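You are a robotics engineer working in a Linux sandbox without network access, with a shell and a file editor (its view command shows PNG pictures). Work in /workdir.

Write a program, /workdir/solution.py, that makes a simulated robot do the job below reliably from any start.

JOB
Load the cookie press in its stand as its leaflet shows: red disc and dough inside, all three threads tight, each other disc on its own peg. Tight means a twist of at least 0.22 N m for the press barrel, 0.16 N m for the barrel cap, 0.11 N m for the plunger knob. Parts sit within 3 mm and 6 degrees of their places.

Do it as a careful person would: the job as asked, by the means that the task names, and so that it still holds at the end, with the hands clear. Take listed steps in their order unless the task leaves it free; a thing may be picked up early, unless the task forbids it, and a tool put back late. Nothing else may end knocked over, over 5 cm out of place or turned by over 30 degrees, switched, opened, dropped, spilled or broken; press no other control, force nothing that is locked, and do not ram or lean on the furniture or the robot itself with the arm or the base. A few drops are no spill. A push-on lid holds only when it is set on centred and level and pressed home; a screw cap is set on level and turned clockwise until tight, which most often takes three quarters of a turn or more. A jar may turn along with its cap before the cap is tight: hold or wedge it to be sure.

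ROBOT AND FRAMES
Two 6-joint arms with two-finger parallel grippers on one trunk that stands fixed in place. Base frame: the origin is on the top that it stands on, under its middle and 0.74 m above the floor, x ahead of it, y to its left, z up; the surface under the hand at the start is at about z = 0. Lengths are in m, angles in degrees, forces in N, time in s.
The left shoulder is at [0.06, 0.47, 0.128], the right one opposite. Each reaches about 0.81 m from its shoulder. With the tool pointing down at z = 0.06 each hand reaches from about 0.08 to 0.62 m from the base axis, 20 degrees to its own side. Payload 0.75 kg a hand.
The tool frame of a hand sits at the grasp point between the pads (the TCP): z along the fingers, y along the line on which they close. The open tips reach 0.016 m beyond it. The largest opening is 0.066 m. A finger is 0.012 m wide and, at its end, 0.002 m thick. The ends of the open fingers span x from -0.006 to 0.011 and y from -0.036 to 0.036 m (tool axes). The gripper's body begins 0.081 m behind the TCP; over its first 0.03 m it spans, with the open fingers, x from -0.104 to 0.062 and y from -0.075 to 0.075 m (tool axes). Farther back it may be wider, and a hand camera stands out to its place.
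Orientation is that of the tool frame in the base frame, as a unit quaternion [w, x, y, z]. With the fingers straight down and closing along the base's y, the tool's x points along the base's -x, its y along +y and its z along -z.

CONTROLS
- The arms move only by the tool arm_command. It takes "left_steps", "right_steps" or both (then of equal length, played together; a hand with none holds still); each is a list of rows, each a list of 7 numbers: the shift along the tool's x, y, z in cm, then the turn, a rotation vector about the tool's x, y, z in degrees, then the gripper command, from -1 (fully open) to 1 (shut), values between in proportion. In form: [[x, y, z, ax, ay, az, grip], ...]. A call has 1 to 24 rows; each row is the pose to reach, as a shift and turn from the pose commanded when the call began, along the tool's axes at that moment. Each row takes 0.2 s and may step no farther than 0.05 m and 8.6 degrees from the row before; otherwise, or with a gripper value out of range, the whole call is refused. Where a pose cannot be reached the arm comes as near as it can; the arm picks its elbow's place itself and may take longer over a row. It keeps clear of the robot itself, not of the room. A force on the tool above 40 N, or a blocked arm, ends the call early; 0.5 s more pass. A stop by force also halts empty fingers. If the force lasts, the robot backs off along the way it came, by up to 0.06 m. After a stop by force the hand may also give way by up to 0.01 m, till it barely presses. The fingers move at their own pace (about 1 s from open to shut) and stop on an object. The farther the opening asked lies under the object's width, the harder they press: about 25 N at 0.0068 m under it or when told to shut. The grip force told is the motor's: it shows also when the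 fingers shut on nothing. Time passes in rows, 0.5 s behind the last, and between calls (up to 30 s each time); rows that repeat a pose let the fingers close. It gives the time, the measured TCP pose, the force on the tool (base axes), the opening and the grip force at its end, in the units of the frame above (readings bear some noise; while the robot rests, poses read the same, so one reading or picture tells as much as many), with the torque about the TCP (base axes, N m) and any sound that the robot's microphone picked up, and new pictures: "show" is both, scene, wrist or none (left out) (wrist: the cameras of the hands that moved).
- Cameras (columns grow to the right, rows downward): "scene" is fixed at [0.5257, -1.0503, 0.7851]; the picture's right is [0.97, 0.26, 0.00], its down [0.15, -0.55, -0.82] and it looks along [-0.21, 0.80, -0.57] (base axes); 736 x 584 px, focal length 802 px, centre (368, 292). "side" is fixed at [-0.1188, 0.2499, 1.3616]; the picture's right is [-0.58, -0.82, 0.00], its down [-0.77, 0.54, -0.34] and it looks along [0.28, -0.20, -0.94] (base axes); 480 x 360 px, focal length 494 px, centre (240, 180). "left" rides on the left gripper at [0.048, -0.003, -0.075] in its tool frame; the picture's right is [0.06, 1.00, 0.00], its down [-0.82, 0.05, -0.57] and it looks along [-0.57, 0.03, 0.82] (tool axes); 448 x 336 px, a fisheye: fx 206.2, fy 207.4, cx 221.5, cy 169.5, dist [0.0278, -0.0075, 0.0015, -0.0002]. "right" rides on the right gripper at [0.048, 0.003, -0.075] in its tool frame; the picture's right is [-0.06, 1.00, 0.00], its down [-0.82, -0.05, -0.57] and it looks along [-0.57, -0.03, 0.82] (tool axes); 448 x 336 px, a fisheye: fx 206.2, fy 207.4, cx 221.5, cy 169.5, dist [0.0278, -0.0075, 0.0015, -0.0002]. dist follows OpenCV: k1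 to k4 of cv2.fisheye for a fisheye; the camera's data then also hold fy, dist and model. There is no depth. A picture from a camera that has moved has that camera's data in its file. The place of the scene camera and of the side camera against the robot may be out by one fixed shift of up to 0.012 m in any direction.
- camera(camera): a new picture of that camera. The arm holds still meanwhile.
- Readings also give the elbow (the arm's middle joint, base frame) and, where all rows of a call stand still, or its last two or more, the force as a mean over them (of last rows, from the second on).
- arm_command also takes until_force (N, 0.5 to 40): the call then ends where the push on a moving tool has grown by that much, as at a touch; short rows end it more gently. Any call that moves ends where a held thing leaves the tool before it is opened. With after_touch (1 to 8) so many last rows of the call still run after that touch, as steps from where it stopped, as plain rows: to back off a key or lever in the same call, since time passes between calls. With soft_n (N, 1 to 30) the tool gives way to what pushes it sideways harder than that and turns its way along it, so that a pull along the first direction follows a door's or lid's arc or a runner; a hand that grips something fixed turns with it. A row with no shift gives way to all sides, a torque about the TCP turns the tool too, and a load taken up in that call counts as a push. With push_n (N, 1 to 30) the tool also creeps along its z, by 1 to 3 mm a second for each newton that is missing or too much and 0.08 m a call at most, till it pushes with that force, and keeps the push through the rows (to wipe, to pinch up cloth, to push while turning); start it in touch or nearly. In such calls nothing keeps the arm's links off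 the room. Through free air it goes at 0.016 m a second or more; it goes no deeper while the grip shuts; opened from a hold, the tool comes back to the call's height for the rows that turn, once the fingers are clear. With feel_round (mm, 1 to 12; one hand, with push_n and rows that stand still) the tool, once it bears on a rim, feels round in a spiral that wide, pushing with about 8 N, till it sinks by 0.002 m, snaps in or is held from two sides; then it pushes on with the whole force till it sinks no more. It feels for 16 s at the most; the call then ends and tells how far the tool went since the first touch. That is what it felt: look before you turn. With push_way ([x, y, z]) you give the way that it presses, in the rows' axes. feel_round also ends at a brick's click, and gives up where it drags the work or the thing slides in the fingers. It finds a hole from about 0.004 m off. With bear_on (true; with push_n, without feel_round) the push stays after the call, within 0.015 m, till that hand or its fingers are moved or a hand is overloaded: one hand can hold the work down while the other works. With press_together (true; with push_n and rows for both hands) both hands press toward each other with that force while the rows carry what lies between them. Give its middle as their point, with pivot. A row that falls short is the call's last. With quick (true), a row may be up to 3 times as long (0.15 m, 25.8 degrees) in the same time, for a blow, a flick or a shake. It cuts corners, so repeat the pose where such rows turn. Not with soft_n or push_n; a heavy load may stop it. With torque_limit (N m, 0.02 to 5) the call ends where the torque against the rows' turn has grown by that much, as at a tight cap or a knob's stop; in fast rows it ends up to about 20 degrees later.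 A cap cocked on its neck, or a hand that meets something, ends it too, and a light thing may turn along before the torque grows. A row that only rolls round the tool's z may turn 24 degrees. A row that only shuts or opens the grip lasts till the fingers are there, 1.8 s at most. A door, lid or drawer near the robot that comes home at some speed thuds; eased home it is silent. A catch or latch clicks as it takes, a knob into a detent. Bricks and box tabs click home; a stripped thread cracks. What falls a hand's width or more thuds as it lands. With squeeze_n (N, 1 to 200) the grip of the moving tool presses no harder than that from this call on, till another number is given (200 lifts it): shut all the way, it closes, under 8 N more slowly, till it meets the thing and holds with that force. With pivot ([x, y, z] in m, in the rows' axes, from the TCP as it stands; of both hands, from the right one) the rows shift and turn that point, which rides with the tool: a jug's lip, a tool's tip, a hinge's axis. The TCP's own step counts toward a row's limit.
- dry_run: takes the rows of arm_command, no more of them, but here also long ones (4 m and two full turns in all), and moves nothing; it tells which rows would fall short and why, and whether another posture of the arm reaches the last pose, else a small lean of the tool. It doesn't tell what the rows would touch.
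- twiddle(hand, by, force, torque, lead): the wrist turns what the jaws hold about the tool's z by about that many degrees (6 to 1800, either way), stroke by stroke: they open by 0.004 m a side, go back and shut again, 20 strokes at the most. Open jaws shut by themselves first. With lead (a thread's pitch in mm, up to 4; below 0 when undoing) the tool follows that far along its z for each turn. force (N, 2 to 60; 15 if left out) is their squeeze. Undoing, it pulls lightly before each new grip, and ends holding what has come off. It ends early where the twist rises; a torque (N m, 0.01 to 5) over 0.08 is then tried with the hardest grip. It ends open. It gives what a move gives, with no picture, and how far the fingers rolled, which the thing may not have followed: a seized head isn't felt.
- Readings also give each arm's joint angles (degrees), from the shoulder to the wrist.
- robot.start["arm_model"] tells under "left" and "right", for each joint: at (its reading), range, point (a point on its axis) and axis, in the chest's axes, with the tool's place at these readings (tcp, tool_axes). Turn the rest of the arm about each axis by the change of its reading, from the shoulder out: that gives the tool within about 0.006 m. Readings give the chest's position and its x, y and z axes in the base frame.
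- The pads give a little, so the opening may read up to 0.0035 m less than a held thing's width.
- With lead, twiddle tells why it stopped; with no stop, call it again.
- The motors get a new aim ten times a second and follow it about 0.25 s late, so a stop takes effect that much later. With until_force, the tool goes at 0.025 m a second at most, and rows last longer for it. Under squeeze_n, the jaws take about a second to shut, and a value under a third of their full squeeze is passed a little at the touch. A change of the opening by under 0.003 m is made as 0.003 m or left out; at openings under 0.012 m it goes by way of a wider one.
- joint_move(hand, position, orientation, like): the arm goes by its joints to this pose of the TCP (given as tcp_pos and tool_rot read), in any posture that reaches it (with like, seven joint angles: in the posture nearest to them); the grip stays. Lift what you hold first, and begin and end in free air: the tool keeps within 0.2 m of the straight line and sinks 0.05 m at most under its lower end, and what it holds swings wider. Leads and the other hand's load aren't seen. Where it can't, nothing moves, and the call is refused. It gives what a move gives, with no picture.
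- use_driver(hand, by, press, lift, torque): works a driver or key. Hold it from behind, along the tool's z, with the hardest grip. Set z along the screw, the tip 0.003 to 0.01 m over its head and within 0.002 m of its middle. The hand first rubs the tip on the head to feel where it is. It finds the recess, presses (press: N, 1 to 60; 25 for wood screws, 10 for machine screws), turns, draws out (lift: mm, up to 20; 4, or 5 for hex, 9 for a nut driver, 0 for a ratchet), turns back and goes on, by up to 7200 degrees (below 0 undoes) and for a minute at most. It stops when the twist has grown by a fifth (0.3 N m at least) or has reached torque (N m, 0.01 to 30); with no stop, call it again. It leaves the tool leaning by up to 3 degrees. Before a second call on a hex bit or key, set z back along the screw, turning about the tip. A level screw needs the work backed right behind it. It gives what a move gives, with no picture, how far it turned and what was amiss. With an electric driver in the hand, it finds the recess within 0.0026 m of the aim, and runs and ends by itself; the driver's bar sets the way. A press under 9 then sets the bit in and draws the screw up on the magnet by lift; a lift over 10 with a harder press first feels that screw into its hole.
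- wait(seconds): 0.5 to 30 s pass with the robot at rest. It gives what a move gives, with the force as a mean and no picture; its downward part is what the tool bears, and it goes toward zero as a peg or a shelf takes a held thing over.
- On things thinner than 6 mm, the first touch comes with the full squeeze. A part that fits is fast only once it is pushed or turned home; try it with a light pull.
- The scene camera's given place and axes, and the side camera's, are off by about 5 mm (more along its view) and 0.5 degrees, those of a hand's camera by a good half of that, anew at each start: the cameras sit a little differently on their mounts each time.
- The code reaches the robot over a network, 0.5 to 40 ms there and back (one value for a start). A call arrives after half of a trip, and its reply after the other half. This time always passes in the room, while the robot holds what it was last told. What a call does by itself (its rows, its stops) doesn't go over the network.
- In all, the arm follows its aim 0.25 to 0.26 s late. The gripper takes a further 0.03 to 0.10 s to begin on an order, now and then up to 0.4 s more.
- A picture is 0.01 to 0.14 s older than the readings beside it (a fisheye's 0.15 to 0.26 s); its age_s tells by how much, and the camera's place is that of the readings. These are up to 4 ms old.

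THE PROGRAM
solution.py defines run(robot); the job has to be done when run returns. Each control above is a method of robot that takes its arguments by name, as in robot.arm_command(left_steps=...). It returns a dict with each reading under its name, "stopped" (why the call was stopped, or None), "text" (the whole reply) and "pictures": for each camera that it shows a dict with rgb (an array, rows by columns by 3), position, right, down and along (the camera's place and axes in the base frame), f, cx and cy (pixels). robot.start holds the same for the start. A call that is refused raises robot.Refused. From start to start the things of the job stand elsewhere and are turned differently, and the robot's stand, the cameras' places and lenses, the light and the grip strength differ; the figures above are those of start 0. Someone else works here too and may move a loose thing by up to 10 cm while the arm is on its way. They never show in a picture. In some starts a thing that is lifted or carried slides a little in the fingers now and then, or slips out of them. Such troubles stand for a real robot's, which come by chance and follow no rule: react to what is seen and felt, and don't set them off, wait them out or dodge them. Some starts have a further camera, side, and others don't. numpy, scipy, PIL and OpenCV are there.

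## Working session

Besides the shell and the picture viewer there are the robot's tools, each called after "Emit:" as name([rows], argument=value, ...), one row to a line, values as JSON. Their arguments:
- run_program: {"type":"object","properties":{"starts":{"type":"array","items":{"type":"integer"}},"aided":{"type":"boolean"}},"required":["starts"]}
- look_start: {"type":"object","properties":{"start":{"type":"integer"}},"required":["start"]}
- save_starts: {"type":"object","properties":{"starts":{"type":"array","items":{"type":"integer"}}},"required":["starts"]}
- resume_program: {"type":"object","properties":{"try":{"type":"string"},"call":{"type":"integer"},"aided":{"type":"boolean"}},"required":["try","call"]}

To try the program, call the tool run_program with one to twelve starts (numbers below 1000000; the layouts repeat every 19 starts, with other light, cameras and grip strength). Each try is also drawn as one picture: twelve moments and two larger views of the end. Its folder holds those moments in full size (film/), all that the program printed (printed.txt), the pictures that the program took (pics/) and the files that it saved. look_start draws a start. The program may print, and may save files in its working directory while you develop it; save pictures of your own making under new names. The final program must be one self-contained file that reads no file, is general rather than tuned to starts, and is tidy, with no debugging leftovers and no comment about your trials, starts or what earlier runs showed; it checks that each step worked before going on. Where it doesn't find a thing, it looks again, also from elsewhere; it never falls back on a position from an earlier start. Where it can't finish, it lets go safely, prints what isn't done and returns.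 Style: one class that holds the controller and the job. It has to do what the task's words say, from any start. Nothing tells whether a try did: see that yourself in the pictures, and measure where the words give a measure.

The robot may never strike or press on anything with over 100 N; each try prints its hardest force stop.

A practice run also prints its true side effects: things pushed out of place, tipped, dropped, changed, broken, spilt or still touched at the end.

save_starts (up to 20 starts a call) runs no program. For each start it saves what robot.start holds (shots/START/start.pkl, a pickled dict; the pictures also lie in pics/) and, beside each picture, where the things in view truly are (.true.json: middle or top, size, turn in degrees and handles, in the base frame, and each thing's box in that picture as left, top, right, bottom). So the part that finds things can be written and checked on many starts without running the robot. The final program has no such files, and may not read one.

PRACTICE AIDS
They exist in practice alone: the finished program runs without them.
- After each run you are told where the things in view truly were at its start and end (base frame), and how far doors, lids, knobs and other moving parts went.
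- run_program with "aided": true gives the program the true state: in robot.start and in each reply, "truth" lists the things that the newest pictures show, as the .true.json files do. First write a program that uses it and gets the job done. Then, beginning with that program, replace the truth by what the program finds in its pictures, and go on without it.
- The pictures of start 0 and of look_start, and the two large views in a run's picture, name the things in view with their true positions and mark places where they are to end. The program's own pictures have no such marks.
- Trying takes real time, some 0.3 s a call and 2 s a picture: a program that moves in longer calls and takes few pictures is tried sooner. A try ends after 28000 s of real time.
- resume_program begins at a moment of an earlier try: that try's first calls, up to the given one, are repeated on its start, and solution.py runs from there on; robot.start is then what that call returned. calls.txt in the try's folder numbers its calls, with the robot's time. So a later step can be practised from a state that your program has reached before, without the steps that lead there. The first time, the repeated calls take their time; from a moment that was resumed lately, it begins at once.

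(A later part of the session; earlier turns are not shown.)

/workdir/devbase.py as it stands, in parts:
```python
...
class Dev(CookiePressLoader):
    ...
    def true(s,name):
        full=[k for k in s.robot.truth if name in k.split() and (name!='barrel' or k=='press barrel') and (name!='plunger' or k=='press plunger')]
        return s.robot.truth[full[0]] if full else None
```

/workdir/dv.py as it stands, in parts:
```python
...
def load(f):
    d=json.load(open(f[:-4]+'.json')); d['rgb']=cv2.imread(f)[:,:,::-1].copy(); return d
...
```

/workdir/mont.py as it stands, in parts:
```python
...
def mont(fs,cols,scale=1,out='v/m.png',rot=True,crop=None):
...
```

```bash
cd /workdir && ls && ls runs && wc -l src/*.py && cat src/a_head.py src/b_vision.py
```

```text
build.py
core.py
devbase.py
dv.py
e1.py
ef.py
lib0.py
lib1.py
mont.py
pics
runs
shots
solution.py
src
start0
t1.py
t2.py
t3.py
t4.py
t5.py
t6.py
t7.py
t8.py
v
002_start0
003_start0
004_start3
005_start3
006_start0
  117 src/a_head.py
  186 src/b_vision.py
  282 src/c_motion.py
  118 src/d_see.py
  703 total
"""Load the cookie press as its leaflet shows.

The leaflet's order is: nose ring into the stand, red disc into the ring, barrel, dough,
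plunger, cap, knob, and last the blue, green and yellow discs onto their pegs.

The arms' readings are some degrees off, so each arm first calibrates itself on the stand,
whose shape is known. Parts are then found and measured with the hand cameras. Lengths are
in metres and angles in radians; poses are 4 x 4 matrices in the base frame.
"""
from types import SimpleNamespace

import cv2
import numpy as np
from scipy.optimize import least_squares
from scipy.spatial.transform import Rotation

DEG = np.pi / 180
UP = np.array([0.0, 0.0, 1.0])

# The arm: its six joints among the seven that are read, and its gripper.
JOINTS = [0, 1, 3, 4, 5, 6]
OPENING = 0.066
TIP = 0.015
LEAST_BEND = 9 * DEG
# Where friction leaves each joint against its aim, after a move down and after a move up.
FRICTION_LAG = np.array([[0.15, 1.1, 0.3, 0.25, 0.45, 0.35], [-0.15, -0.3, -0.55, -0.25, 0.0, -0.35]]) * DEG
# Spheres (x, y, z, radius) in the tool frame; a finger's y counts from its pad.
FINGER_SPHERES = np.array([[4, 2, 10, 4], [2, 7, -8, 9], [0, 13, -28, 16], [8, 17, -50, 20], [-14, 17, -55, 18]]) / 1e3
BODY_SPHERES = np.array([[-6, y, -98, 28] for y in (-50, -25, 0, 25, 50)] + [
    [49, 0, -78, 15], [-85, 0, -112, 31], [-48, 0, -125, 25], [0, 0, -145, 40], [0, 0, -195, 40]]) / 1e3
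FINGER_OUTLINE = np.array([[9, 0, 15], [-1, 0, 15], [-27, 7, -52], [-32, 8, -75], [-32, 90, -80], [20, 90, -80],
                           [25, 32, -57], [27, 26, -44], [19.5, 25, -37.5]]) / 1e3
MAST_SPHERES = np.array([[0, 0, 20, 55], [0, 0, 70, 45]] + [[-0.3 * z, 0, 90 + z, 28] for z in range(20, 420, 30)]) / 1e3

# The stand, with x from its well to its end peg.
STAND_HALF = np.array([0.115, 0.065])
STAND_TOP = 0.026
WELL_X, WELL_RADIUS, WELL_FLOOR = -0.068, 0.032, 0.021
BOSS_RADIUS, BOSS_TOP, PEG_TOP = 0.014, 0.0365, 0.055
PEGS = {"blue": (0.012, 0.032), "green": (0.012, -0.032), "yellow": (0.076, 0.0)}

# The leaflet leans away from the robot; its frame sits in the middle of its foot.
LEAFLET_HALF_WIDTH, LEAFLET_DEPTH, LEAFLET_HEIGHT = 0.21, 0.193, 0.265

# The part of the table on which things are looked for: least and greatest x and y.
TABLE = np.array([[-0.04, -0.46], [0.66, 0.52]])


class Trouble(Exception):
    """A step did not go as planned."""


# ---------------------------------------------------------------- geometry

def pose(position=(0, 0, 0), rotation=None):
    result = np.eye(4)
    result[:3, 3] = position
    if rotation is not None:
        result[:3, :3] = rotation
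    return result


def turn(vector):
    """Rotation matrix of a rotation vector."""
    return cv2.Rodrigues(np.asarray(vector, float))[0]


def turn_y(angle):
    c, s = np.cos(angle), np.sin(angle)
    return np.array([[c, 0, s], [0, 1, 0], [-s, 0, c]])


def turn_z(angle):
    c, s = np.cos(angle), np.sin(angle)
    return np.array([[c, -s, 0], [s, c, 0], [0, 0, 1]])


def nudge(x):
    """Pose of a shift x[:3] and a rotation vector x[3:]."""
    return pose(x[:3], turn(x[3:]))


def as_nudge(frame):
    return np.r_[frame[:3, 3], Rotation.from_matrix(frame[:3, :3]).as_rotvec()]


def inverse(frame):
    return pose(-frame[:3, :3].T @ frame[:3, 3], frame[:3, :3].T)


def apply(frame, points):
    return np.asarray(points) @ frame[:3, :3].T + frame[:3, 3]


def shifted(frame, shift):
    return pose(frame[:3, 3] + shift, frame[:3, :3])


def heading(vector):
    return np.arctan2(vector[1], vector[0])


def length(vector):
    return np.linalg.norm(vector, axis=-1)


def wrapped(angle):
    return (angle + np.pi) % (2 * np.pi) - np.pi


def pointing(yaw, pitch=0.0):
    """Tool axes with the fingers down, leaning by `pitch` toward the heading `yaw`."""
    return turn_z(yaw) @ turn_y(np.pi - pitch)


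def on_table(x, y, yaw=0.0, z=0.0):
    return pose((x, y, z), turn_z(yaw))


# ---------------------------------------------------------------- cameras

def project(view, points):
    """Pixels of points in a fisheye picture."""
    local = (points - view.pose[:3, 3]) @ view.pose[:3, :3]
    radius = np.hypot(local[..., 0], local[..., 1]) + 1e-12
    angle = np.arctan2(radius, local[..., 2])
    bent = angle * np.polyval(view.lens, np.minimum(angle, 1.6) ** 2)
    return view.centre + view.focal * local[..., :2] * (bent / radius)[..., None]


def sample(image, pixels):
    """Bilinear samples of an image at a two-dimensional array of pixels; zero outside it."""
    pixels = pixels.astype(np.float32)
    return cv2.remap(image, pixels[..., 0], pixels[..., 1], cv2.INTER_LINEAR)


def blurred(image, sigma):
    return cv2.GaussianBlur(image, (0, 0), sigma)


def open_pixels(view, tool, gap):
    """One where the picture shows the room, zero on the fingers and outside the lens's circle."""
    rows, columns = view.rgb.shape[:2]
    mask = np.zeros((rows, columns), np.uint8)
    cv2.circle(mask, tuple(int(c) for c in view.centre), int(1.1 * view.focal[0]), 1, -1)
    corners = FINGER_OUTLINE + (0, gap / 2, 0)
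    outline = np.linspace(corners, np.roll(corners, -1, 0), 8, axis=1).reshape(-1, 3)
    for side in (-1, 1):
        cv2.fillPoly(mask, [project(view, apply(tool, outline * (1, side, 1))).round().astype(np.int32)], 0)
    return cv2.erode(mask, np.ones((2 * view.margin + 1,) * 2, np.uint8)).astype(np.float32)


def balanced(rgb, free):
    """The picture with its greys made neutral."""
    rgb = rgb.astype(np.float32)
    pixels = rgb[::3, ::3][free[::3, ::3] > 0]
    greys = pixels[(np.ptp(pixels, axis=1) < 0.2 * pixels.max(1)) & (pixels.max(1) < 245) & (pixels.min(1) > 50)]
    if len(greys) < 200:
        return rgb
    tint = np.median(greys / greys.mean(1, keepdims=True), axis=0)
    return (rgb / tint).astype(np.float32)


def channel(view, name):
    """An image that is bright where the picture has the named colour."""
    r, g, b = view.rgb[..., 0], view.rgb[..., 1], view.rgb[..., 2]
    return {"light": lambda: (r + g + b) / 3, "dark": lambda: -(r + g + b) / 3, "wood": lambda: r - b,
            "red": lambda: r - g, "green": lambda: g - r, "blue": lambda: b - r, "yellow": lambda: g - b}[name]()


# ---------------------------------------------------------------- fitting shapes to edges
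# A shape is a function from the eye's place in its own frame to the curves that show from
# there. A curve runs so that its colour lies on the left, seen from the eye.

def curve(points, tangents, colour, weight=1.0, signed=True):
    return SimpleNamespace(points=points, tangents=tangents, colour=colour, weight=weight, signed=signed)


def line(start, end, colour, weight=1.0, signed=True, spacing=0.005):
    start, end = np.array(start, float), np.array(end, float)
    count = max(2, int(length(end - start) / spacing))
    points = start + (np.arange(count)[:, None] + 0.5) / count * (end - start)
    return curve(points, np.tile(end - start, (count, 1)), colour, weight, signed)


def circle(radius, z, colour, inside=True, weight=1.0, signed=True, centre=(0, 0), shown=None, count=60):
    """A circle seen from above, with its colour inside or outside; `shown` picks points by place and outward way."""
    angles = np.arange(count) * 2 * np.pi / count
    outward = np.c_[np.cos(angles), np.sin(angles), np.zeros(count)]
    points = radius * outward + (*centre, z)
    keep = shown(points, outward) if shown else slice(None)
    return curve(points[keep], np.cross(UP, outward)[keep] * (1 if inside else -1), colour, weight, signed)


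def stand_shape(eye):
    corners = np.c_[STAND_HALF * [(-1, -1), (1, -1), (1, 1), (-1, 1)], np.full(4, STAND_TOP)]
    curves = []
    for start, end in zip(corners, np.roll(corners, -1, 0)):
        facing = (eye - start) @ np.cross(end - start, UP) / length(end - start) / length(eye)
        if not 0 < facing < 0.15:
            curves.append(line(start, end, "wood"))
        if facing > 0.15:
            curves.append(line(start * (1, 1, 0), end * (1, 1, 0), "wood", 0.2))
    curves.append(circle(WELL_RADIUS, STAND_TOP, "light", inside=False, centre=(WELL_X, 0), count=48))
    return curves + [circle(BOSS_RADIUS, BOSS_TOP, "light", weight=0.5, centre=peg, count=20) for peg in PEGS.values()]


def find_edges(view, shape, frame, reach):
    """For each point of a shape: the strongest edge within `reach` pixels across its curve."""
    steps = np.arange(-reach - 1, reach + 1.01, 0.5)
    images, found = {}, []
    for each in shape(apply(inverse(frame), view.pose[:3, 3])):
        if not len(each.points):
            continue
        if each.colour not in images:
            images[each.colour] = blurred(channel(view, each.colour), max(0.5, reach / 10))
        pixels = project(view, apply(frame, each.points))
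        along = project(view, apply(frame, each.points + 1e-4 * each.tangents)) - pixels
        along /= length(along)[:, None] + 1e-15
        across = along[:, ::-1] * (-1, 1)
        probes = pixels[:, None] + steps[:, None] * across[:, None]
        profile = sum(sample(images[each.colour], probes + k * along[:, None]) for k in (-1, 0, 1)) / 3
        slope = (profile[:, :-4] - profile[:, 4:]) / 2
        free = sample(view.free, probes)[:, 2:-2] > 0.99
        slope = (slope if each.signed else np.abs(slope)) * free
        peak = np.argmax(slope * np.exp(-0.5 * (steps[2:-2] / reach) ** 2), axis=1)
        inner = np.clip(peak, 1, slope.shape[1] - 2)
        before, top, after = (slope[np.arange(len(peak)), inner + k] for k in (-1, 0, 1))
        offset = steps[inner + 2] + np.clip(0.25 * (before - after) / np.minimum(before - 2 * top + after, -1e-6), -0.4, 0.4)
        visible = free[:, slope.shape[1] // 2] * each.weight
        strength = np.clip((top - 1.2) / 5, 0, 1) * (peak == inner) * (before > 0) * (after > 0)
        found.append((each.points, pixels + offset[:, None] * across, across, visible, strength))
    return [np.concatenate(column) for column in zip(*found)]


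def fit(views, shape, frame, doubt, reaches=(8, 4, 2.5, 2.5), axes=None):
    """Move a shape's pose till its curves lie on the pictures' edges.

    `doubt` is the spread of the first guess: three shifts and three turns about the shape's
    origin, along `axes`. `share` in the result is the part of the visible outline that fits.
    """
    pivot = pose(frame[:3, 3], axes)
    local = inverse(pivot) @ frame
    prior = 1 / np.asarray(doubt, float) ** 2
    x = np.zeros(6)
    for reach in reaches:
        edges = [(view, *find_edges(view, shape, pivot @ nudge(x) @ local, reach)) for view in views]
        visible, strength = (np.concatenate([each[k] for each in edges]) for k in (4, 5))

        def misses(x):
            moved = pivot @ nudge(x) @ local
            return np.concatenate([((project(view, apply(moved, points)) - pixels) * across).sum(1)
                                   for view, points, pixels, across, _, _ in edges])

        miss = misses(x)
        slopes = np.stack([(misses(x + 1e-5 * e) - miss) / 1e-5 for e in np.eye(6)], axis=1)
        step = np.zeros(6)
        for scale in reach * np.array([0.8, 0.5, 0.3, 0.2, 0.2]):
            weights = visible * strength / (1 + ((miss + slopes @ step) / scale) ** 2) / (0.25 * reach) ** 2
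            information = slopes.T @ (slopes * weights[:, None])
            step = -np.linalg.solve(information + np.diag(prior), slopes.T @ (weights * miss) + prior * x)
        x = x + step
    support = (visible * np.minimum(2 * strength, 1) * (np.abs(misses(x)) < 1.0)).sum()
    return SimpleNamespace(pose=pivot @ nudge(x) @ local, information=information, support=support,
                           share=support / max(visible.sum(), 1), visible=visible.sum())


# ---------------------------------------------------------------- searching the table

def table_grid(cell, z, bounds=TABLE):
    x, y = np.meshgrid(*(np.arange(bounds[0][k], bounds[1][k], cell) for k in (0, 1)))
    return np.stack([x, y, np.full(x.shape, z)], axis=-1)


def kernel_grid(cell, radius):
    steps = np.arange(-int(radius / cell), int(radius / cell) + 1) * cell
    return np.meshgrid(steps, steps)


def matched(image, kernel):
    return cv2.filter2D(image.astype(np.float32), -1, kernel.astype(np.float32), borderType=cv2.BORDER_CONSTANT)


def is_wood(rgb):
    r, g, b = rgb[..., 0], rgb[..., 1], rgb[..., 2]
    return (r - b > 0.3 * r + 4) & (g - b > 0.3 * (r - b)) & (g - b < 0.72 * (r - b))


def stand_guess(view):
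    """The pose at which the stand's top covers the most wood in one picture, up to a half turn."""
    cell = 0.005
    grid = table_grid(cell, STAND_TOP)
    pixels = project(view, grid)
    wood = np.where(is_wood(sample(view.rgb, pixels)), 1.0, -1.0) * (sample(view.free, pixels) > 0.99)
    x, y = kernel_grid(cell, 0.16)
    best, guess = -np.inf, None
    for yaw in np.arange(0, 180, 4) * DEG:
        beyond = np.maximum(np.abs(x * np.cos(yaw) + y * np.sin(yaw)) - STAND_HALF[0],
                            np.abs(y * np.cos(yaw) - x * np.sin(yaw)) - STAND_HALF[1])
        score = matched(wood, (beyond < 0) - 0.7 * ((beyond > 0) & (beyond < 0.02)))
        if score.max() > best:
            best, guess = score.max(), on_table(*grid.reshape(-1, 3)[score.argmax(), :2], yaw)
    return guess
```

```bash
cd /workdir && cat src/c_motion.py
```

```text
class CookiePressLoader:
    """Drives both arms through the job."""

    def __init__(self, robot):
        self.robot = robot
        self.arms = [self.describe_arm(name, robot.start) for name in ("left", "right")]
        self.reply = None
        self.note(robot.start)
        self.stand = None
        self.leaflet = None
        self.places = {}
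        self.placed = []
        self.survey_views = []

    # ------------------------------------------------------------ kinematics
    # Joint angles here are true ones: the readings plus the offsets that calibration finds.

    @staticmethod
    def describe_arm(name, start):
        model = start["arm_model"][name]
        points = np.array(model["point"])
        upper = points[3] - points[1]
        side = np.sign(points[1][1])
        sign = np.where([1, 0, 0, 1, 0, 1], np.sign(model["axis"][0][2]), 1)
        return SimpleNamespace(
            name=name, side=side, sign=sign, shoulder=points[1] + np.round(start["chest position"], 3),
            upper=length(upper), crank=np.arccos(upper[2] / length(upper)) - model["at"][1] * DEG,
            fore=length(points[5] - points[3]), hand=length(model["tcp"] - points[5]),
            limits=np.sort(np.array(model["range"])[JOINTS] * DEG * sign[:, None], axis=1),
            offsets=np.zeros(6), mount=np.zeros(6), calibrated=False, lag=FRICTION_LAG.copy(),
            read=None, aim=None, gap=OPENING, grip=-1.0, held=None, grasp=None)

    @staticmethod
    def chain(arm, q):
        """The elbow, the wrist and the tool's pose."""
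        swing = turn_z(q[0])
        elbow = arm.shoulder + arm.upper * (swing @ turn_y(q[1] + arm.crank))[:, 2]
        fore = swing @ turn_y(q[1] + q[2])
        wrist = elbow + arm.fore * fore[:, 2]
        axes = fore @ turn_z(q[3]) @ turn_y(q[4]) @ turn_z(q[5])
        return elbow, wrist, pose(wrist + arm.hand * axes[:, 2], axes)

    def forward(self, arm, q):
        return self.chain(arm, q)[2]

    @staticmethod
    def reach(arm, bend=LEAST_BEND):
        return np.sqrt(arm.upper ** 2 + arm.fore ** 2 + 2 * arm.upper * arm.fore * np.cos(bend))

    @staticmethod
    def wrist_joints(arm, wrist):
        """The first three joint angles that put the wrist at a point within reach."""
        way = wrist - arm.shoulder
        bend = np.arccos(np.clip((way @ way - arm.upper ** 2 - arm.fore ** 2) / (2 * arm.upper * arm.fore), -1, 1))
        lean = np.arctan2(length(way[:2]), way[2]) - np.arctan2(arm.fore * np.sin(bend), arm.upper + arm.fore * np.cos(bend))
        return np.array([heading(way), lean - arm.crank, bend + arm.crank])

    def solve(self, arm, tool, near=None, bend=LEAST_BEND):
        """Joint angles for a tool pose, in the posture nearest to `near`; None if there are none."""
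        wrist = tool[:3, 3] - arm.hand * tool[:3, 2]
        if length(wrist - arm.shoulder) > self.reach(arm, bend) + 1e-9:
            return None
        first = self.wrist_joints(arm, wrist)
        rest = (turn_z(first[0]) @ turn_y(first[1] + first[2])).T @ tool[:3, :3]
        roll, pitch, spin = heading(rest[:, 2]), np.arccos(np.clip(rest[2, 2], -1, 1)), np.arctan2(rest[2, 1], -rest[2, 0])
        postures = [np.r_[first, roll, pitch, spin], np.r_[first, wrapped(roll + np.pi), -pitch, wrapped(spin + np.pi)]]
        near = np.zeros(6) if near is None else near
        q = min(postures, key=lambda each: abs(each[3] - near[3]))
        return q if (np.abs(q - arm.offsets - arm.limits.mean(1)) < np.ptp(arm.limits, axis=1) / 2 - 2 * DEG).all() else None

    def joints(self, arm):
        return arm.read + arm.offsets

    def tool(self, arm):
        return self.forward(arm, self.joints(arm))

    def other(self, arm):
        return self.arms[arm is self.arms[0]]

    # ------------------------------------------------------------ talking to the robot

    def note(self, reply):
        """Take in a reply's readings; the tool's position sharpens the rounded joint angles."""
        self.reply = reply
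        for arm in self.arms:
            q = np.array(reply[arm.name + "_joint angles"])[JOINTS] * DEG * arm.sign
            at = self.forward(arm, q)[:3, 3]
            slopes = np.stack([(self.forward(arm, q + 1e-5 * e)[:3, 3] - at) / 1e-5 for e in np.eye(6)], axis=1)
            arm.read = q + slopes.T @ np.linalg.solve(slopes @ slopes.T + 0.02 * np.eye(3), reply[arm.name + "_tcp_pos"] - at)
            arm.gap = reply[arm.name + "_finger_gap"]
            if arm.aim is None:
                arm.aim = arm.read - arm.lag.mean(0)
        return reply

    def send(self, arm, aims, **options):
        """Play joint aims, in the readings' terms, as rows. Returns why they ended early, or None."""
        for first in range(0, len(aims), 24):
            batch = aims[first:first + 24]
            origin = inverse(self.forward(arm, arm.aim))
            steps = [as_nudge(origin @ self.forward(arm, q)) for q in batch]
            rows = [[*(100 * step[:3]).tolist(), *(step[3:] / DEG).tolist(), arm.grip] for step in steps]
            reply = self.robot.arm_command(**{arm.name + "_steps": rows}, **options)
            ended = reply["stopped"] or ("out of reach" if "out of reach" in reply["text"] else None)
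            arm.aim = None if ended else batch[-1]
            self.note(reply)
            if ended:
                return ended
        return None

    def follow(self, arm, path, free=True, **options):
        """Move through true joint angles, aiming each joint ahead by its friction.

        In free air the friction is learnt from where the joints come to rest.
        """
        aims, aim, at, rising = [], arm.aim, arm.read, np.full(6, -1)
        for q in path:
            q = q - arm.offsets
            moves = np.abs(q - at) > np.array([0.025, 0.025, 0.04, 0.08, 0.06, 0.25]) * DEG
            rising = np.where(moves, q > at, rising)
            aim = np.where(moves, q - arm.lag[rising, np.arange(6)], aim)
            at = np.where(moves, q, at)
            aims.append(aim)
        ended = self.send(arm, aims + aims[-1:], **options)
        if free and ended:
            raise Trouble(f"the {arm.name} arm was stopped: {ended}")
        if free:
            for joint in np.flatnonzero(rising >= 0):
                usual, lag = FRICTION_LAG[rising[joint], joint], arm.lag[rising[joint], joint]
                lag += 0.8 * (arm.read[joint] - aim[joint] - lag)
                arm.lag[rising[joint], joint] = np.clip(lag, usual - 1.5 * DEG, usual + 1.5 * DEG)
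        return ended

    def straight(self, arm, q, goal, step=0.02):
        """Joint angles along a straight line of the tool from `q` to a pose; None if out of reach."""
        start = self.forward(arm, q)
        way = as_nudge(inverse(start) @ goal)
        count = int(np.ceil(max(length(way[:3]) / step, length(way[3:]) / (5 * DEG), 1)))
        path = [q]
        for k in range(1, count + 1):
            path.append(self.solve(arm, start @ nudge(way * k / count), path[-1], bend=0.5 * LEAST_BEND))
            if path[-1] is None or np.abs(path[-1] - path[-2]).max() > 25 * DEG:
                return None
        return path[1:]

    def glide(self, arm, goal, step=0.02, free=True, **options):
        path = self.straight(arm, self.joints(arm), goal, step)
        if path is None:
            raise Trouble(f"the {arm.name} arm cannot reach {goal[:3, 3].round(3)}")
        return self.follow(arm, path, free, **options)

    def miss(self, arm, goal, point=(0, 0, 0)):
        """Where a point that rides with the tool is, against where it would be at the goal."""
        return apply(self.tool(arm), point) - apply(goal, point)

    def settle(self, arm, goal, within=0.0004, step=0.02, point=(0, 0, 0)):
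        """Glide to a pose and correct till a point of the tool rests there; height counts half."""
        for _ in range(7):
            self.glide(arm, goal, step)
            tilt = length(self.tool(arm)[:3, 2] - goal[:3, 2])
            if length(self.miss(arm, goal, point) * (1, 1, 0.5)) < within and tilt < 0.4 * DEG + 10 * within:
                break

    def swing(self, arm, q):
        """Go to joint angles by the joints; this also tells exactly where the arm is aimed."""
        aim = q - arm.offsets - FRICTION_LAG.mean(0)
        tool = self.forward(arm, aim)
        try:
            reply = self.robot.joint_move(
                hand=arm.name, position=tool[:3, 3].tolist(),
                orientation=np.roll(Rotation.from_matrix(tool[:3, :3]).as_quat(), 1).tolist(),
                like=np.insert(aim * arm.sign / DEG, 2, 0).tolist())
        except self.robot.Refused as refusal:
            raise Trouble(f"the {arm.name} arm found no way: {refusal}") from refusal
        arm.aim, arm.lag = None if reply["stopped"] else aim, (arm.lag + FRICTION_LAG) / 2
        self.note(reply)
        if reply["stopped"] or np.abs(self.joints(arm) - q).max() > 20 * DEG:
            arm.aim = arm.read - arm.lag.mean(0)
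            raise Trouble(f"the {arm.name} arm did not arrive: {reply['stopped']}")

    def set_fingers(self, arm, gap, squeeze=200):
        arm.grip = float(np.clip(1 - 2 * gap / OPENING, -1, 1))
        return self.send(arm, [arm.aim] * 4, squeeze_n=squeeze)

    # ------------------------------------------------------------ keeping clear

    def spheres(self, arm, q, gap=None):
        """Spheres that cover the forearm, the hand and what it holds."""
        elbow, wrist, tool = self.chain(arm, q)
        finger = FINGER_SPHERES + (0, (arm.gap if gap is None else gap) / 2, 0, 0)
        local = [finger, finger * (1, -1, 1, 1), BODY_SPHERES]
        if arm.held:
            part = PARTS[arm.held]
            heights = np.linspace(0.008, part.height - 0.008, 1 + int(part.height / 0.025))
            rim = circle(part.radius - 0.008, 0, None, count=8).points
            points = apply(arm.grasp, (rim + heights[:, None, None] * UP).reshape(-1, 3))
            local.append(np.c_[points, np.full(len(points), 0.009)])
        local = np.vstack(local)
        return np.vstack([np.c_[apply(tool, local[:, :3]), local[:, 3]],
                          np.c_[np.linspace(elbow, wrist, 8)[:-1], np.full(7, 0.04)]])

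    def clearance(self, arm, path, ignore=(), gap=None):
        """For each posture of a path, the least distance of the arm from the room and the robot."""
        own = np.array([self.spheres(arm, q, gap) for q in path])
        points, other = own[..., :3], self.other(arm)

        def from_box(frame, half, top):
            local = apply(inverse(frame), points)
            return length(np.maximum(np.abs(local) - (*half, top), 0))

        def from_post(centre, radius, top):
            return np.hypot(np.maximum(length(points[..., :2] - centre[:2]) - radius, 0), np.maximum(points[..., 2] - top, 0))

        rooms = [points[..., 2]]
        for each in self.arms:
            rooms += [from_post(each.shoulder, 0.105, 0.015), from_post(each.shoulder, 0.07, 0.15)]
        balls = MAST_SPHERES if "arm" in ignore else np.vstack([MAST_SPHERES, self.spheres(other, self.joints(other))])
        rooms.append((length(points[:, :, None] - balls[:, :3]) - balls[:, 3]).min(-1))
        ahead, aside, up = np.moveaxis(apply(inverse(on_table(0.42, 0) if self.leaflet is None else self.leaflet), points), -1, 0)
        before = (up * LEAFLET_DEPTH - ahead * LEAFLET_HEIGHT) / np.hypot(LEAFLET_DEPTH, LEAFLET_HEIGHT)
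        beside = 0 if self.leaflet is None else np.maximum(np.abs(aside) - LEAFLET_HALF_WIDTH, 0)
        rooms.append(np.hypot(np.maximum(np.maximum(before, up - LEAFLET_HEIGHT), 0), beside))
        rooms.append(np.maximum(points[..., 1] - TABLE[0, 1] + 0.04, points[..., 2] - 0.16))
        if not self.places:
            rooms.append(points[..., 2] - 0.09)
        if self.stand is not None and "stand" not in ignore:
            rooms.append(from_box(self.stand, STAND_HALF, STAND_TOP))
            rooms += [from_post(apply(self.stand, (*peg, 0)), BOSS_RADIUS, PEG_TOP)
                      for name, peg in PEGS.items() if name not in ignore]
        for name, frame in self.places.items():
            if name not in ignore and name != arm.held:
                part = PARTS[name]
                local = apply(inverse(frame), points)
                beyond = np.abs(local[..., 2] - part.height / 2) - part.height / 2
                rooms.append(np.hypot(np.maximum(length(local[..., :2]) - part.radius, 0), np.maximum(beyond, 0)))
        return (np.min(rooms, axis=0) - own[..., 3]).min(1)

    def raised(self, arm, q, rise, tuck=0.0):
        """A posture with the wrist higher by `rise`, and drawn in by `tuck` or as far as that needs."""
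        way = self.chain(arm, q)[1] - arm.shoulder + rise * UP
        out = min(length(way[:2]) - tuck, np.sqrt(max(self.reach(arm) ** 2 - way[2] ** 2, 0)))
        first = self.wrist_joints(arm, arm.shoulder + turn_z(q[0]) @ (max(out, 0.15), 0, way[2]))
        pitch = q[4] + (q[1] + q[2] - first[1] - first[2]) * np.cos(q[3])
        return np.r_[first, q[3], np.clip(pitch, *(arm.limits[4] + (6 * DEG, -6 * DEG))), q[5]]

    def travel(self, arm, goal, margin=0.025):
        """Go to a posture: up, across and down, as low as keeps clear of everything."""
        start = self.joints(arm)
        heights = [self.forward(arm, q)[2, 3] for q in (start, goal)]
        ends = np.minimum(self.clearance(arm, [start, goal]) - 0.004, margin)
        best, route = -np.inf, None
        for tuck, level in [(t, z) for t in (0, 0.08) for z in (0.0, 0.09, 0.13, 0.17, 0.21, 0.25, 0.3, 0.35)]:
            up, down = ([self.raised(arm, q, max(level - z, 0) * share, tuck * share ** 2)
                         for share in np.linspace(0, 1, 2 + int((max(level - z, 0) + 2 * tuck) / 0.025))]
                        for q, z in zip((start, goal), heights))
            across = np.linspace(up[-1], down[-1], 3 + int(length(up[-1] - down[-1]) / (4 * DEG)))
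            travelled = np.array([self.forward(arm, q)[:3, 3] for q in across])
            wanted = np.minimum(np.minimum(ends[0] + 0.3 * length(travelled - self.forward(arm, start)[:3, 3]),
                                           ends[1] + 0.3 * length(travelled - self.forward(arm, goal)[:3, 3])), margin)
            spare = min((self.clearance(arm, across) - wanted).min(), self.clearance(arm, up).min() - ends[0],
                        self.clearance(arm, down).min() - ends[1])
            if spare > best:
                best, route = spare, (up, down)
            if spare >= 0:
                break
        if best < -0.6 * margin:
            raise Trouble(f"the {arm.name} arm has no clear way")
        up, down = route
        if np.abs(up[-1] - start).max() > DEG:
            self.follow(arm, up[1:])
        parts = 1 + int(abs(down[-1][0] - up[-1][0]) / (60 * DEG))
        for q in np.linspace(up[-1], down[-1], parts + 1)[1:]:
            self.swing(arm, q)
        if np.abs(down[-1] - goal).max() > DEG:
            self.follow(arm, down[-2::-1])

    def park(self, arm):
        """Draw an arm back to its own side of the table."""
        q = self.solve(arm, pose(arm.shoulder + (0.22, -0.06 * arm.side, 0.14), pointing(-15 * DEG * arm.side)))
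        if np.abs(q - self.joints(arm)).max() > 5 * DEG:
            self.travel(arm, q)
```

```bash
cd /workdir && cat src/d_see.py devbase.py build.py e1.py
```

```text
    # ------------------------------------------------------------ seeing

    def look(self, arm):
        """A picture from a hand's camera, taken at rest."""
        self.note(self.robot.wait(seconds=0.5))
        picture = self.robot.camera(camera=arm.name)["pictures"][arm.name]
        axes = Rotation.from_matrix(np.c_[picture["right"], picture["down"], picture["along"]]).as_matrix()
        view = SimpleNamespace(
            arm=arm, read=arm.read, rgb=picture["rgb"], margin=3 if arm.calibrated else 9,
            seat=inverse(self.forward(arm, arm.read)) @ pose(picture["position"], axes),
            focal=np.array([picture["f"], picture["fy"]]), centre=np.array([picture["cx"], picture["cy"]]),
            lens=np.r_[picture["dist"][::-1], 1.0])
        view.pose = self.camera_pose(view, arm.offsets, arm.mount)
        view.tool = self.tool(arm)
        view.free = open_pixels(view, view.tool, arm.gap)
        view.rgb = balanced(view.rgb, view.free)
        return view

    def camera_pose(self, view, offsets, mount):
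        return self.forward(view.arm, view.read + offsets) @ view.seat @ nudge(mount)

    def viewpoint(self, arm, target, axes, distance):
        """A clear posture with these tool axes that shows a point beyond the fingertips, or None."""
        camera = np.array([0.048, 0, -0.075])
        sight = np.array([-0.27, 0, 0.96])
        q = self.solve(arm, pose(target - axes @ (camera + distance * sight), axes))
        return q if q is not None and abs(q[4]) > 15 * DEG and self.clearance(arm, [q])[0] > 0.025 else None

    def bearing(self, arm, point):
        return heading(point[:2] - arm.shoulder[:2])

    def sight_stand(self, view, guess=None):
        """The stand's pose as one picture shows it, or None."""
        if guess is None:
            guess = stand_guess(view)
            guesses, reaches = [guess, guess @ on_table(0, 0, np.pi)], (14, 10, 6, 4, 2.5, 2.5)
        else:
            guesses, reaches = [guess], (10, 6, 4, 2.5, 2.5)
        fits = [fit([view], stand_shape, each, [0.02] * 3 + [0.08] * 3, reaches) for each in guesses]
        best = max(fits, key=lambda each: each.support)
        return best if best.support > 85 and best.share > 0.72 else None

    def adjust(self, sightings):
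        """Fit joint offsets, camera mounts and the stand's place to all sightings of the stand."""
        stand = self.stand
        spread = np.r_[np.tile(np.r_[np.array([1, 1, 1.5, 3, 3, 3]) * DEG, 0.002, 0.002, 0.003, [0.4 * DEG] * 3], 2), 1, 1, 1]

        def errors(x):
            frame = on_table(*x[24:26]) @ stand @ on_table(0, 0, x[26])
            rows = []
            for view, seen, weight in sightings:
                own = x[:12] if view.arm is self.arms[0] else x[12:24]
                measured = self.camera_pose(view, own[:6], own[6:]) @ seen
                error = weight @ np.r_[frame[:3, 3] - measured[:3, 3], as_nudge(frame @ inverse(measured))[3:]]
                rows.append(error / (1 + error @ error / 30) ** 0.25)
            return np.r_[np.concatenate(rows), x / spread]

        start = np.r_[np.concatenate([np.r_[arm.offsets, arm.mount] for arm in self.arms]), 0, 0, 0]
        result = least_squares(errors, start, x_scale=np.minimum(spread, 0.01), max_nfev=12)
        for arm, own in zip(self.arms, result.x[:24].reshape(2, 12)):
            arm.offsets, arm.mount = own[:6], own[6:]
        self.stand = on_table(*result.x[24:26]) @ stand @ on_table(0, 0, result.x[26])
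        return length(result.fun[:-27].reshape(-1, 6))

    def record(self, view, sighting):
        """What `adjust` needs of a sighting: the stand in the camera's frame and the weight of that."""
        floor = np.diag([0.00015] * 3 + [0.05 * DEG] * 3) ** 2
        spread = np.linalg.inv(sighting.information + np.eye(6)) + floor
        return view, inverse(view.pose) @ sighting.pose, np.linalg.cholesky(np.linalg.inv(spread)).T

    def find_stand(self, arm):
        """Look over the table from one place after another till the stand shows whole."""
        targets = [np.array([x, y * arm.side, 0]) for x, y in ((0.27, 0), (0.25, 0.12), (0.35, 0), (0.17, 0), (0.3, -0.1), (0.3, 0.25))]
        if self.stand is not None:
            targets.insert(0, self.stand[:3, 3])
        for target in targets:
            for _ in range(2):
                postures = [self.viewpoint(arm, target, pointing(self.bearing(arm, target), pitch * DEG), distance)
                            for pitch in (0, 10, 20, 30) for distance in (0.3, 0.26, 0.34)]
                postures = [q for q in postures if q is not None]
                if not postures:
                    break
                self.travel(arm, postures[0])
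                view = self.look(arm)
                sighting = self.sight_stand(view)
                if sighting:
                    return view, sighting
                target = stand_guess(view)[:3, 3]
        raise Trouble("the stand is not to be seen")

    def calibrate(self):
        """Show each hand's camera the stand from many sides, to learn how the readings are off."""
        sightings = []
        for arm in self.arms:
            self.park(self.other(arm))
            view, sighting = self.find_stand(arm)
            if self.stand is None:
                self.stand = on_table(*sighting.pose[:2, 3], heading(sighting.pose[:, 0]))
            sightings.append(self.record(view, sighting))
            self.adjust(sightings)
            for spin, pitch, lean in ((0, 10, 25), (60, 30, 10), (115, 5, 0), (60, 0, -15), (0, 40, 0), (0, -8, 0),
                                      (-60, 0, 15), (-115, 5, 0), (-60, 30, -10), (0, 10, -25)):
                target = apply(self.stand, STAND_TOP * UP)
                postures = [self.viewpoint(arm, target, turn_z(self.bearing(arm, target)) @ turn((lean * DEG, 0, 0))
                                           @ pointing(0, (pitch + more) * DEG) @ turn_z(spin * DEG), distance)
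                            for more in (0, 8, 16, 24) for distance in (0.23, 0.26, 0.3)]
                postures = [q for q in postures if q is not None]
                if not postures:
                    continue
                self.travel(arm, postures[0])
                view = self.look(arm)
                sighting = self.sight_stand(view, self.stand) or self.sight_stand(view)
                if sighting:
                    sightings.append(self.record(view, sighting))
                    self.adjust(sightings)
            arm.calibrated = True
        return sightings
import pickle, time, traceback, copy, sys
np.set_printoptions(suppress=True, linewidth=200, precision=2)
class Spy:
    """logs calls"""
    def __init__(s, robot):
        s._r=robot; s.start=robot.start; s.Refused=robot.Refused; s.n=0; s.log=[]; s.truth={}
        for t in robot.start.get('truth') or []: s.truth[t['name']]=t
    def __getattr__(s, name):
        f=getattr(s._r,name)
        def g(**k):
            try: o=f(**k)
            except s.Refused as e:
                print('REFUSED',name,e); raise
            s.n+=1
            for t in o.get('truth') or []: s.truth[t['name']]=t
            s.log.append((s.n,name,k,{a:b for a,b in o.items() if a not in('pictures','truth')}))
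            extra=[l for l in o['text'].split('\n') if not l.startswith(('t:','left_','right_','chest','taken')) and 'joints allow' not in l]
            if extra and name!='dry_run': print(f'   [{s.n} {name} t={o.get("t")}]',' | '.join(extra)[:400])
            return o
        return g
class Dev(CookiePressLoader):
    def __init__(s, robot):
        s.views=[]
        super().__init__(Spy(robot))
    def look(s, arm, *a, **k):
        v=super().look(arm,*a,**k); v.n=s.robot.n; v.held=arm.held; v.grasp=arm.grasp; v.gap=arm.gap
        d=dict(vars(v)); d['arm']=arm.name; d['rgb']=np.clip(v.rgb,0,255).astype(np.uint8); d['free']=v.free.astype(np.uint8); d['truth']=dict(s.robot.truth); d['stand']=s.stand; d['places']=dict(s.places); d['t']=s.reply['t']
        s.views.append(d)
        return v
    def dump(s):
        import gzip
        with gzip.open('dev.pkl.gz','wb',compresslevel=1) as f: pickle.dump(dict(views=s.views,log=s.robot.log,start={k:v for k,v in s.robot.start.items() if k!='pictures'},arms=s.arms),f)
    def checkpoint(s,tag):
        d={k:v for k,v in vars(s).items() if k not in('robot','views')}
        pickle.dump((d,s.robot.n,s.robot.truth),open(f'ck_{tag}.pkl','wb')); print(f'== checkpoint {tag} call {s.robot.n} t={s.reply["t"]}')
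    @classmethod
    def restore(cls,robot,path):
        s=cls.__new__(cls); d,n,truth=pickle.load(open(path,'rb')); vars(s).update(d); s.robot=Spy(robot); s.robot.n=n; s.robot.truth=truth; s.views=[]
        return s
    def true(s,name):
        full=[k for k in s.robot.truth if name in k.split() and (name!='barrel' or k=='press barrel') and (name!='plunger' or k=='press plunger')]
        return s.robot.truth[full[0]] if full else None
import sys,glob
parts=sorted(glob.glob('src/[a-y]_*.py'))
s=''.join(open(p).read() for p in parts)
open('core.py','w').write(s)
if len(sys.argv)>1: s+='\n'+open('devbase.py').read()+'\n'+open(sys.argv[1]).read()
else: s+=open('src/z_run.py').read()
open('solution.py','w').write(s)
def run(robot):
    c=Dev(robot); t0=time.time()
    try:
        S=c.calibrate(); r=c.adjust(S); t=c.true('stand')
        print('n',[sum(v.arm is a for v,_,_ in S) for a in c.arms],'res',r.round(1))
        print('stand err',(c.stand[:2,3]-t['centre'][:2])*1000,round(heading(c.stand[:,0])/DEG,1),t['yaw'],'t',c.reply['t'],'real',round(time.time()-t0))
        for a in c.arms: print(a.name,a.offsets/DEG,a.mount[:3]*1000,a.mount[3:]/DEG)
        pickle.dump([(v.arm.name,v.read,v.seat,s,w) for v,s,w in S],open('sight.pkl','wb'))
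        a=c.arms[1]; P=c.stand[:3,3]; yaw=c.bearing(a,P); P=P-0.04*turn_z(yaw)[:,0]
        c.travel(a,c.solve(a,pose(P+[0,0,.16],pointing(yaw))))
        for d in ([0,0,.15],[0.002,0,.15],[0.002,-.001,.15],[0.002,-.001,.13],[0.002,-.001,.125],[0,0,.125],[0,0,.14]):
            g=pose(P+d,pointing(yaw)); out=[]
            for i in range(4):
                c.glide(a,g); out.append(str((c.miss(a,g)*1000).round(1)))
            print(' '.join(out))
        print(a.lag/DEG)
    except Exception: traceback.print_exc(file=sys.stdout)
    c.dump()
```

```bash
cd /workdir && ls v | head -100; ls runs/003_start0/pics | head -80; ls runs/006_start0; cat start0/pics/000_scene.true.json 2>/dev/null | head -50; ls shots/0 shots/0/pics
```

```text
a.png
b.png
cal3.pkl
l.png
m.png
000_left.json
000_left.png
000_right.json
000_right.png
000_scene.json
000_scene.png
000_side.json
000_side.png
003_left.json
003_left.png
007_left.json
007_left.png
011_left.json
011_left.png
014_left.json
014_left.png
018_left.json
018_left.png
022_left.json
022_left.png
026_left.json
026_left.png
029_left.json
029_left.png
033_left.json
033_left.png
037_left.json
037_left.png
040_left.json
040_left.png
045_right.json
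045_right.png
049_right.json
049_right.png
053_right.json
053_right.png
056_right.json
056_right.png
060_right.json
060_right.png
064_right.json
064_right.png
067_right.json
067_right.png
071_right.json
071_right.png
075_right.json
075_right.png
calls.txt
dev.pkl.gz
film
film.png
pics
printed.txt
sight.pkl
solution.py
shots/0:
pics
start.pkl

shots/0/pics:
000_left.json
000_left.png
000_left.true.json
000_right.json
000_right.png
000_right.true.json
000_scene.json
000_scene.png
000_scene.true.json
000_side.json
000_side.png
000_side.true.json
```

View /workdir/start0/pics/000_scene.png

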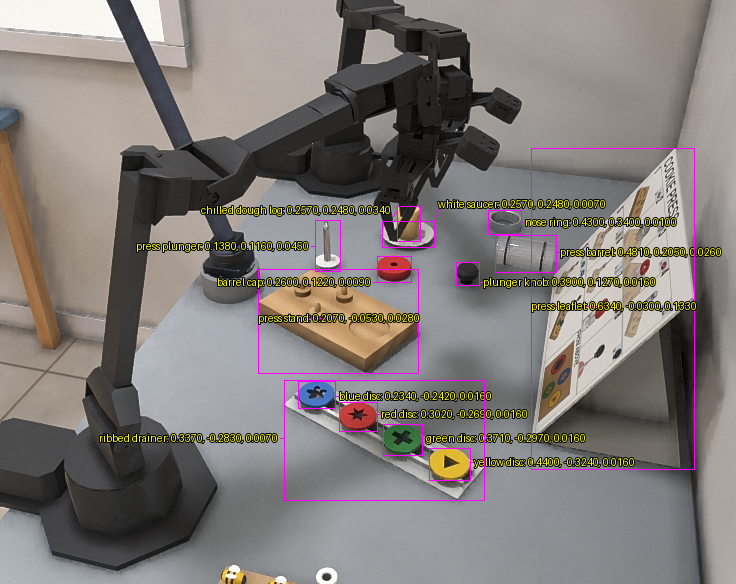

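```bash
cd /workdir && cat mont.py dv.py | head -60; python3 -c "
from mont import mont
import glob
f=sorted(glob.glob('runs/003_start0/pics/0[0-9][0-9]_left.png'))[1:]
mont(f,4,1.0,'v/m.png')
f=sorted(glob.glob('runs/003_start0/pics/0[0-9][0-9]_right.png'))[1:]
mont(f,4,1.0,'v/a.png')
"; python3 -c "
import json
for t in json.load(open('/workdir/shots/0/pics/000_scene.true.json')) if 1 else []: print(t)" | cut -c1-330 | head -30
```

```text
import sys,glob
from PIL import Image, ImageDraw
def mont(fs,cols,scale=1,out='v/m.png',rot=True,crop=None):
    ims=[]
    for f in fs:
        im=Image.open(f).convert('RGB')
        if rot and im.size==(448,336): im=im.rotate(180)
        if crop: im=im.crop(crop)
        im=im.resize((int(im.width*scale),int(im.height*scale)),Image.BICUBIC)
        ImageDraw.Draw(im).text((3,3),f.split('/')[-1],fill=(255,255,0))
        ims.append(im)
    w=max(i.width for i in ims);h=max(i.height for i in ims)
    W=Image.new('RGB',(w*cols,h*((len(ims)+cols-1)//cols)))
    for k,im in enumerate(ims): W.paste(im,(k%cols*w,k//cols*h))
    W.save(out)
"""development helpers"""
import numpy as np, cv2, json, glob, pickle
from scipy.spatial.transform import Rotation as Rot
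from scipy.optimize import least_squares
from scipy.ndimage import map_coordinates
def load(f):
    d=json.load(open(f[:-4]+'.json')); d['rgb']=cv2.imread(f)[:,:,::-1].copy(); return d
class Cam:
    def __init__(s,d):
        s.d=d; s.p=np.array(d['position'],float); R=np.array([d['right'],d['down'],d['along']],float).T
        u,_,v=np.linalg.svd(R); s.R=u@v; s.rgb=d['rgb']; s.fish=d.get('model')=='fisheye'
    def proj(s,P,x=None):
        R,p=s.R,s.p
        if x is not None: R=Rot.from_rotvec(x[:3]).as_matrix()@R; p=p+x[3:6]
        q=(np.asarray(P)-p)@R; d=s.d
        if s.fish:
            r=np.hypot(q[...,0],q[...,1])+1e-12; t=np.arctan2(r,q[...,2]); k=d['dist']; t2=t*t
            g=t*(1+t2*(k[0]+t2*(k[1]+t2*(k[2]+t2*k[3]))))/r
            return np.stack([d['cx']+d['f']*g*q[...,0],d['cy']+d['fy']*g*q[...,1]],-1)
        return np.stack([d['cx']+d['f']*q[...,0]/q[...,2],d['cy']+d['f']*q[...,1]/q[...,2]],-1)
    def ray(s,uv,x=None):
        uv=np.asarray(uv,float); d=s.d; R=s.R
        if x is not None: R=Rot.from_rotvec(x[:3]).as_matrix()@R
        a=(uv[...,0]-d['cx'])/d['f']; b=(uv[...,1]-d['cy'])/d.get('fy',d['f'])
        if s.fish:
            r=np.hypot(a,b)+1e-12; t=r.copy(); k=d['dist']
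            for _ in range(8): t2=t*t; t=r/(1+t2*(k[0]+t2*(k[1]+t2*(k[2]+t2*k[3]))))
            q=np.stack([np.sin(t)*a/r,np.sin(t)*b/r,np.cos(t)],-1)
        else: q=np.stack([a,b,np.ones_like(a)],-1); q/=np.linalg.norm(q,axis=-1,keepdims=True)
        return q@R.T
def Rz(a): return Rot.from_euler('z',a,degrees=True).as_matrix()
time_s
things
```

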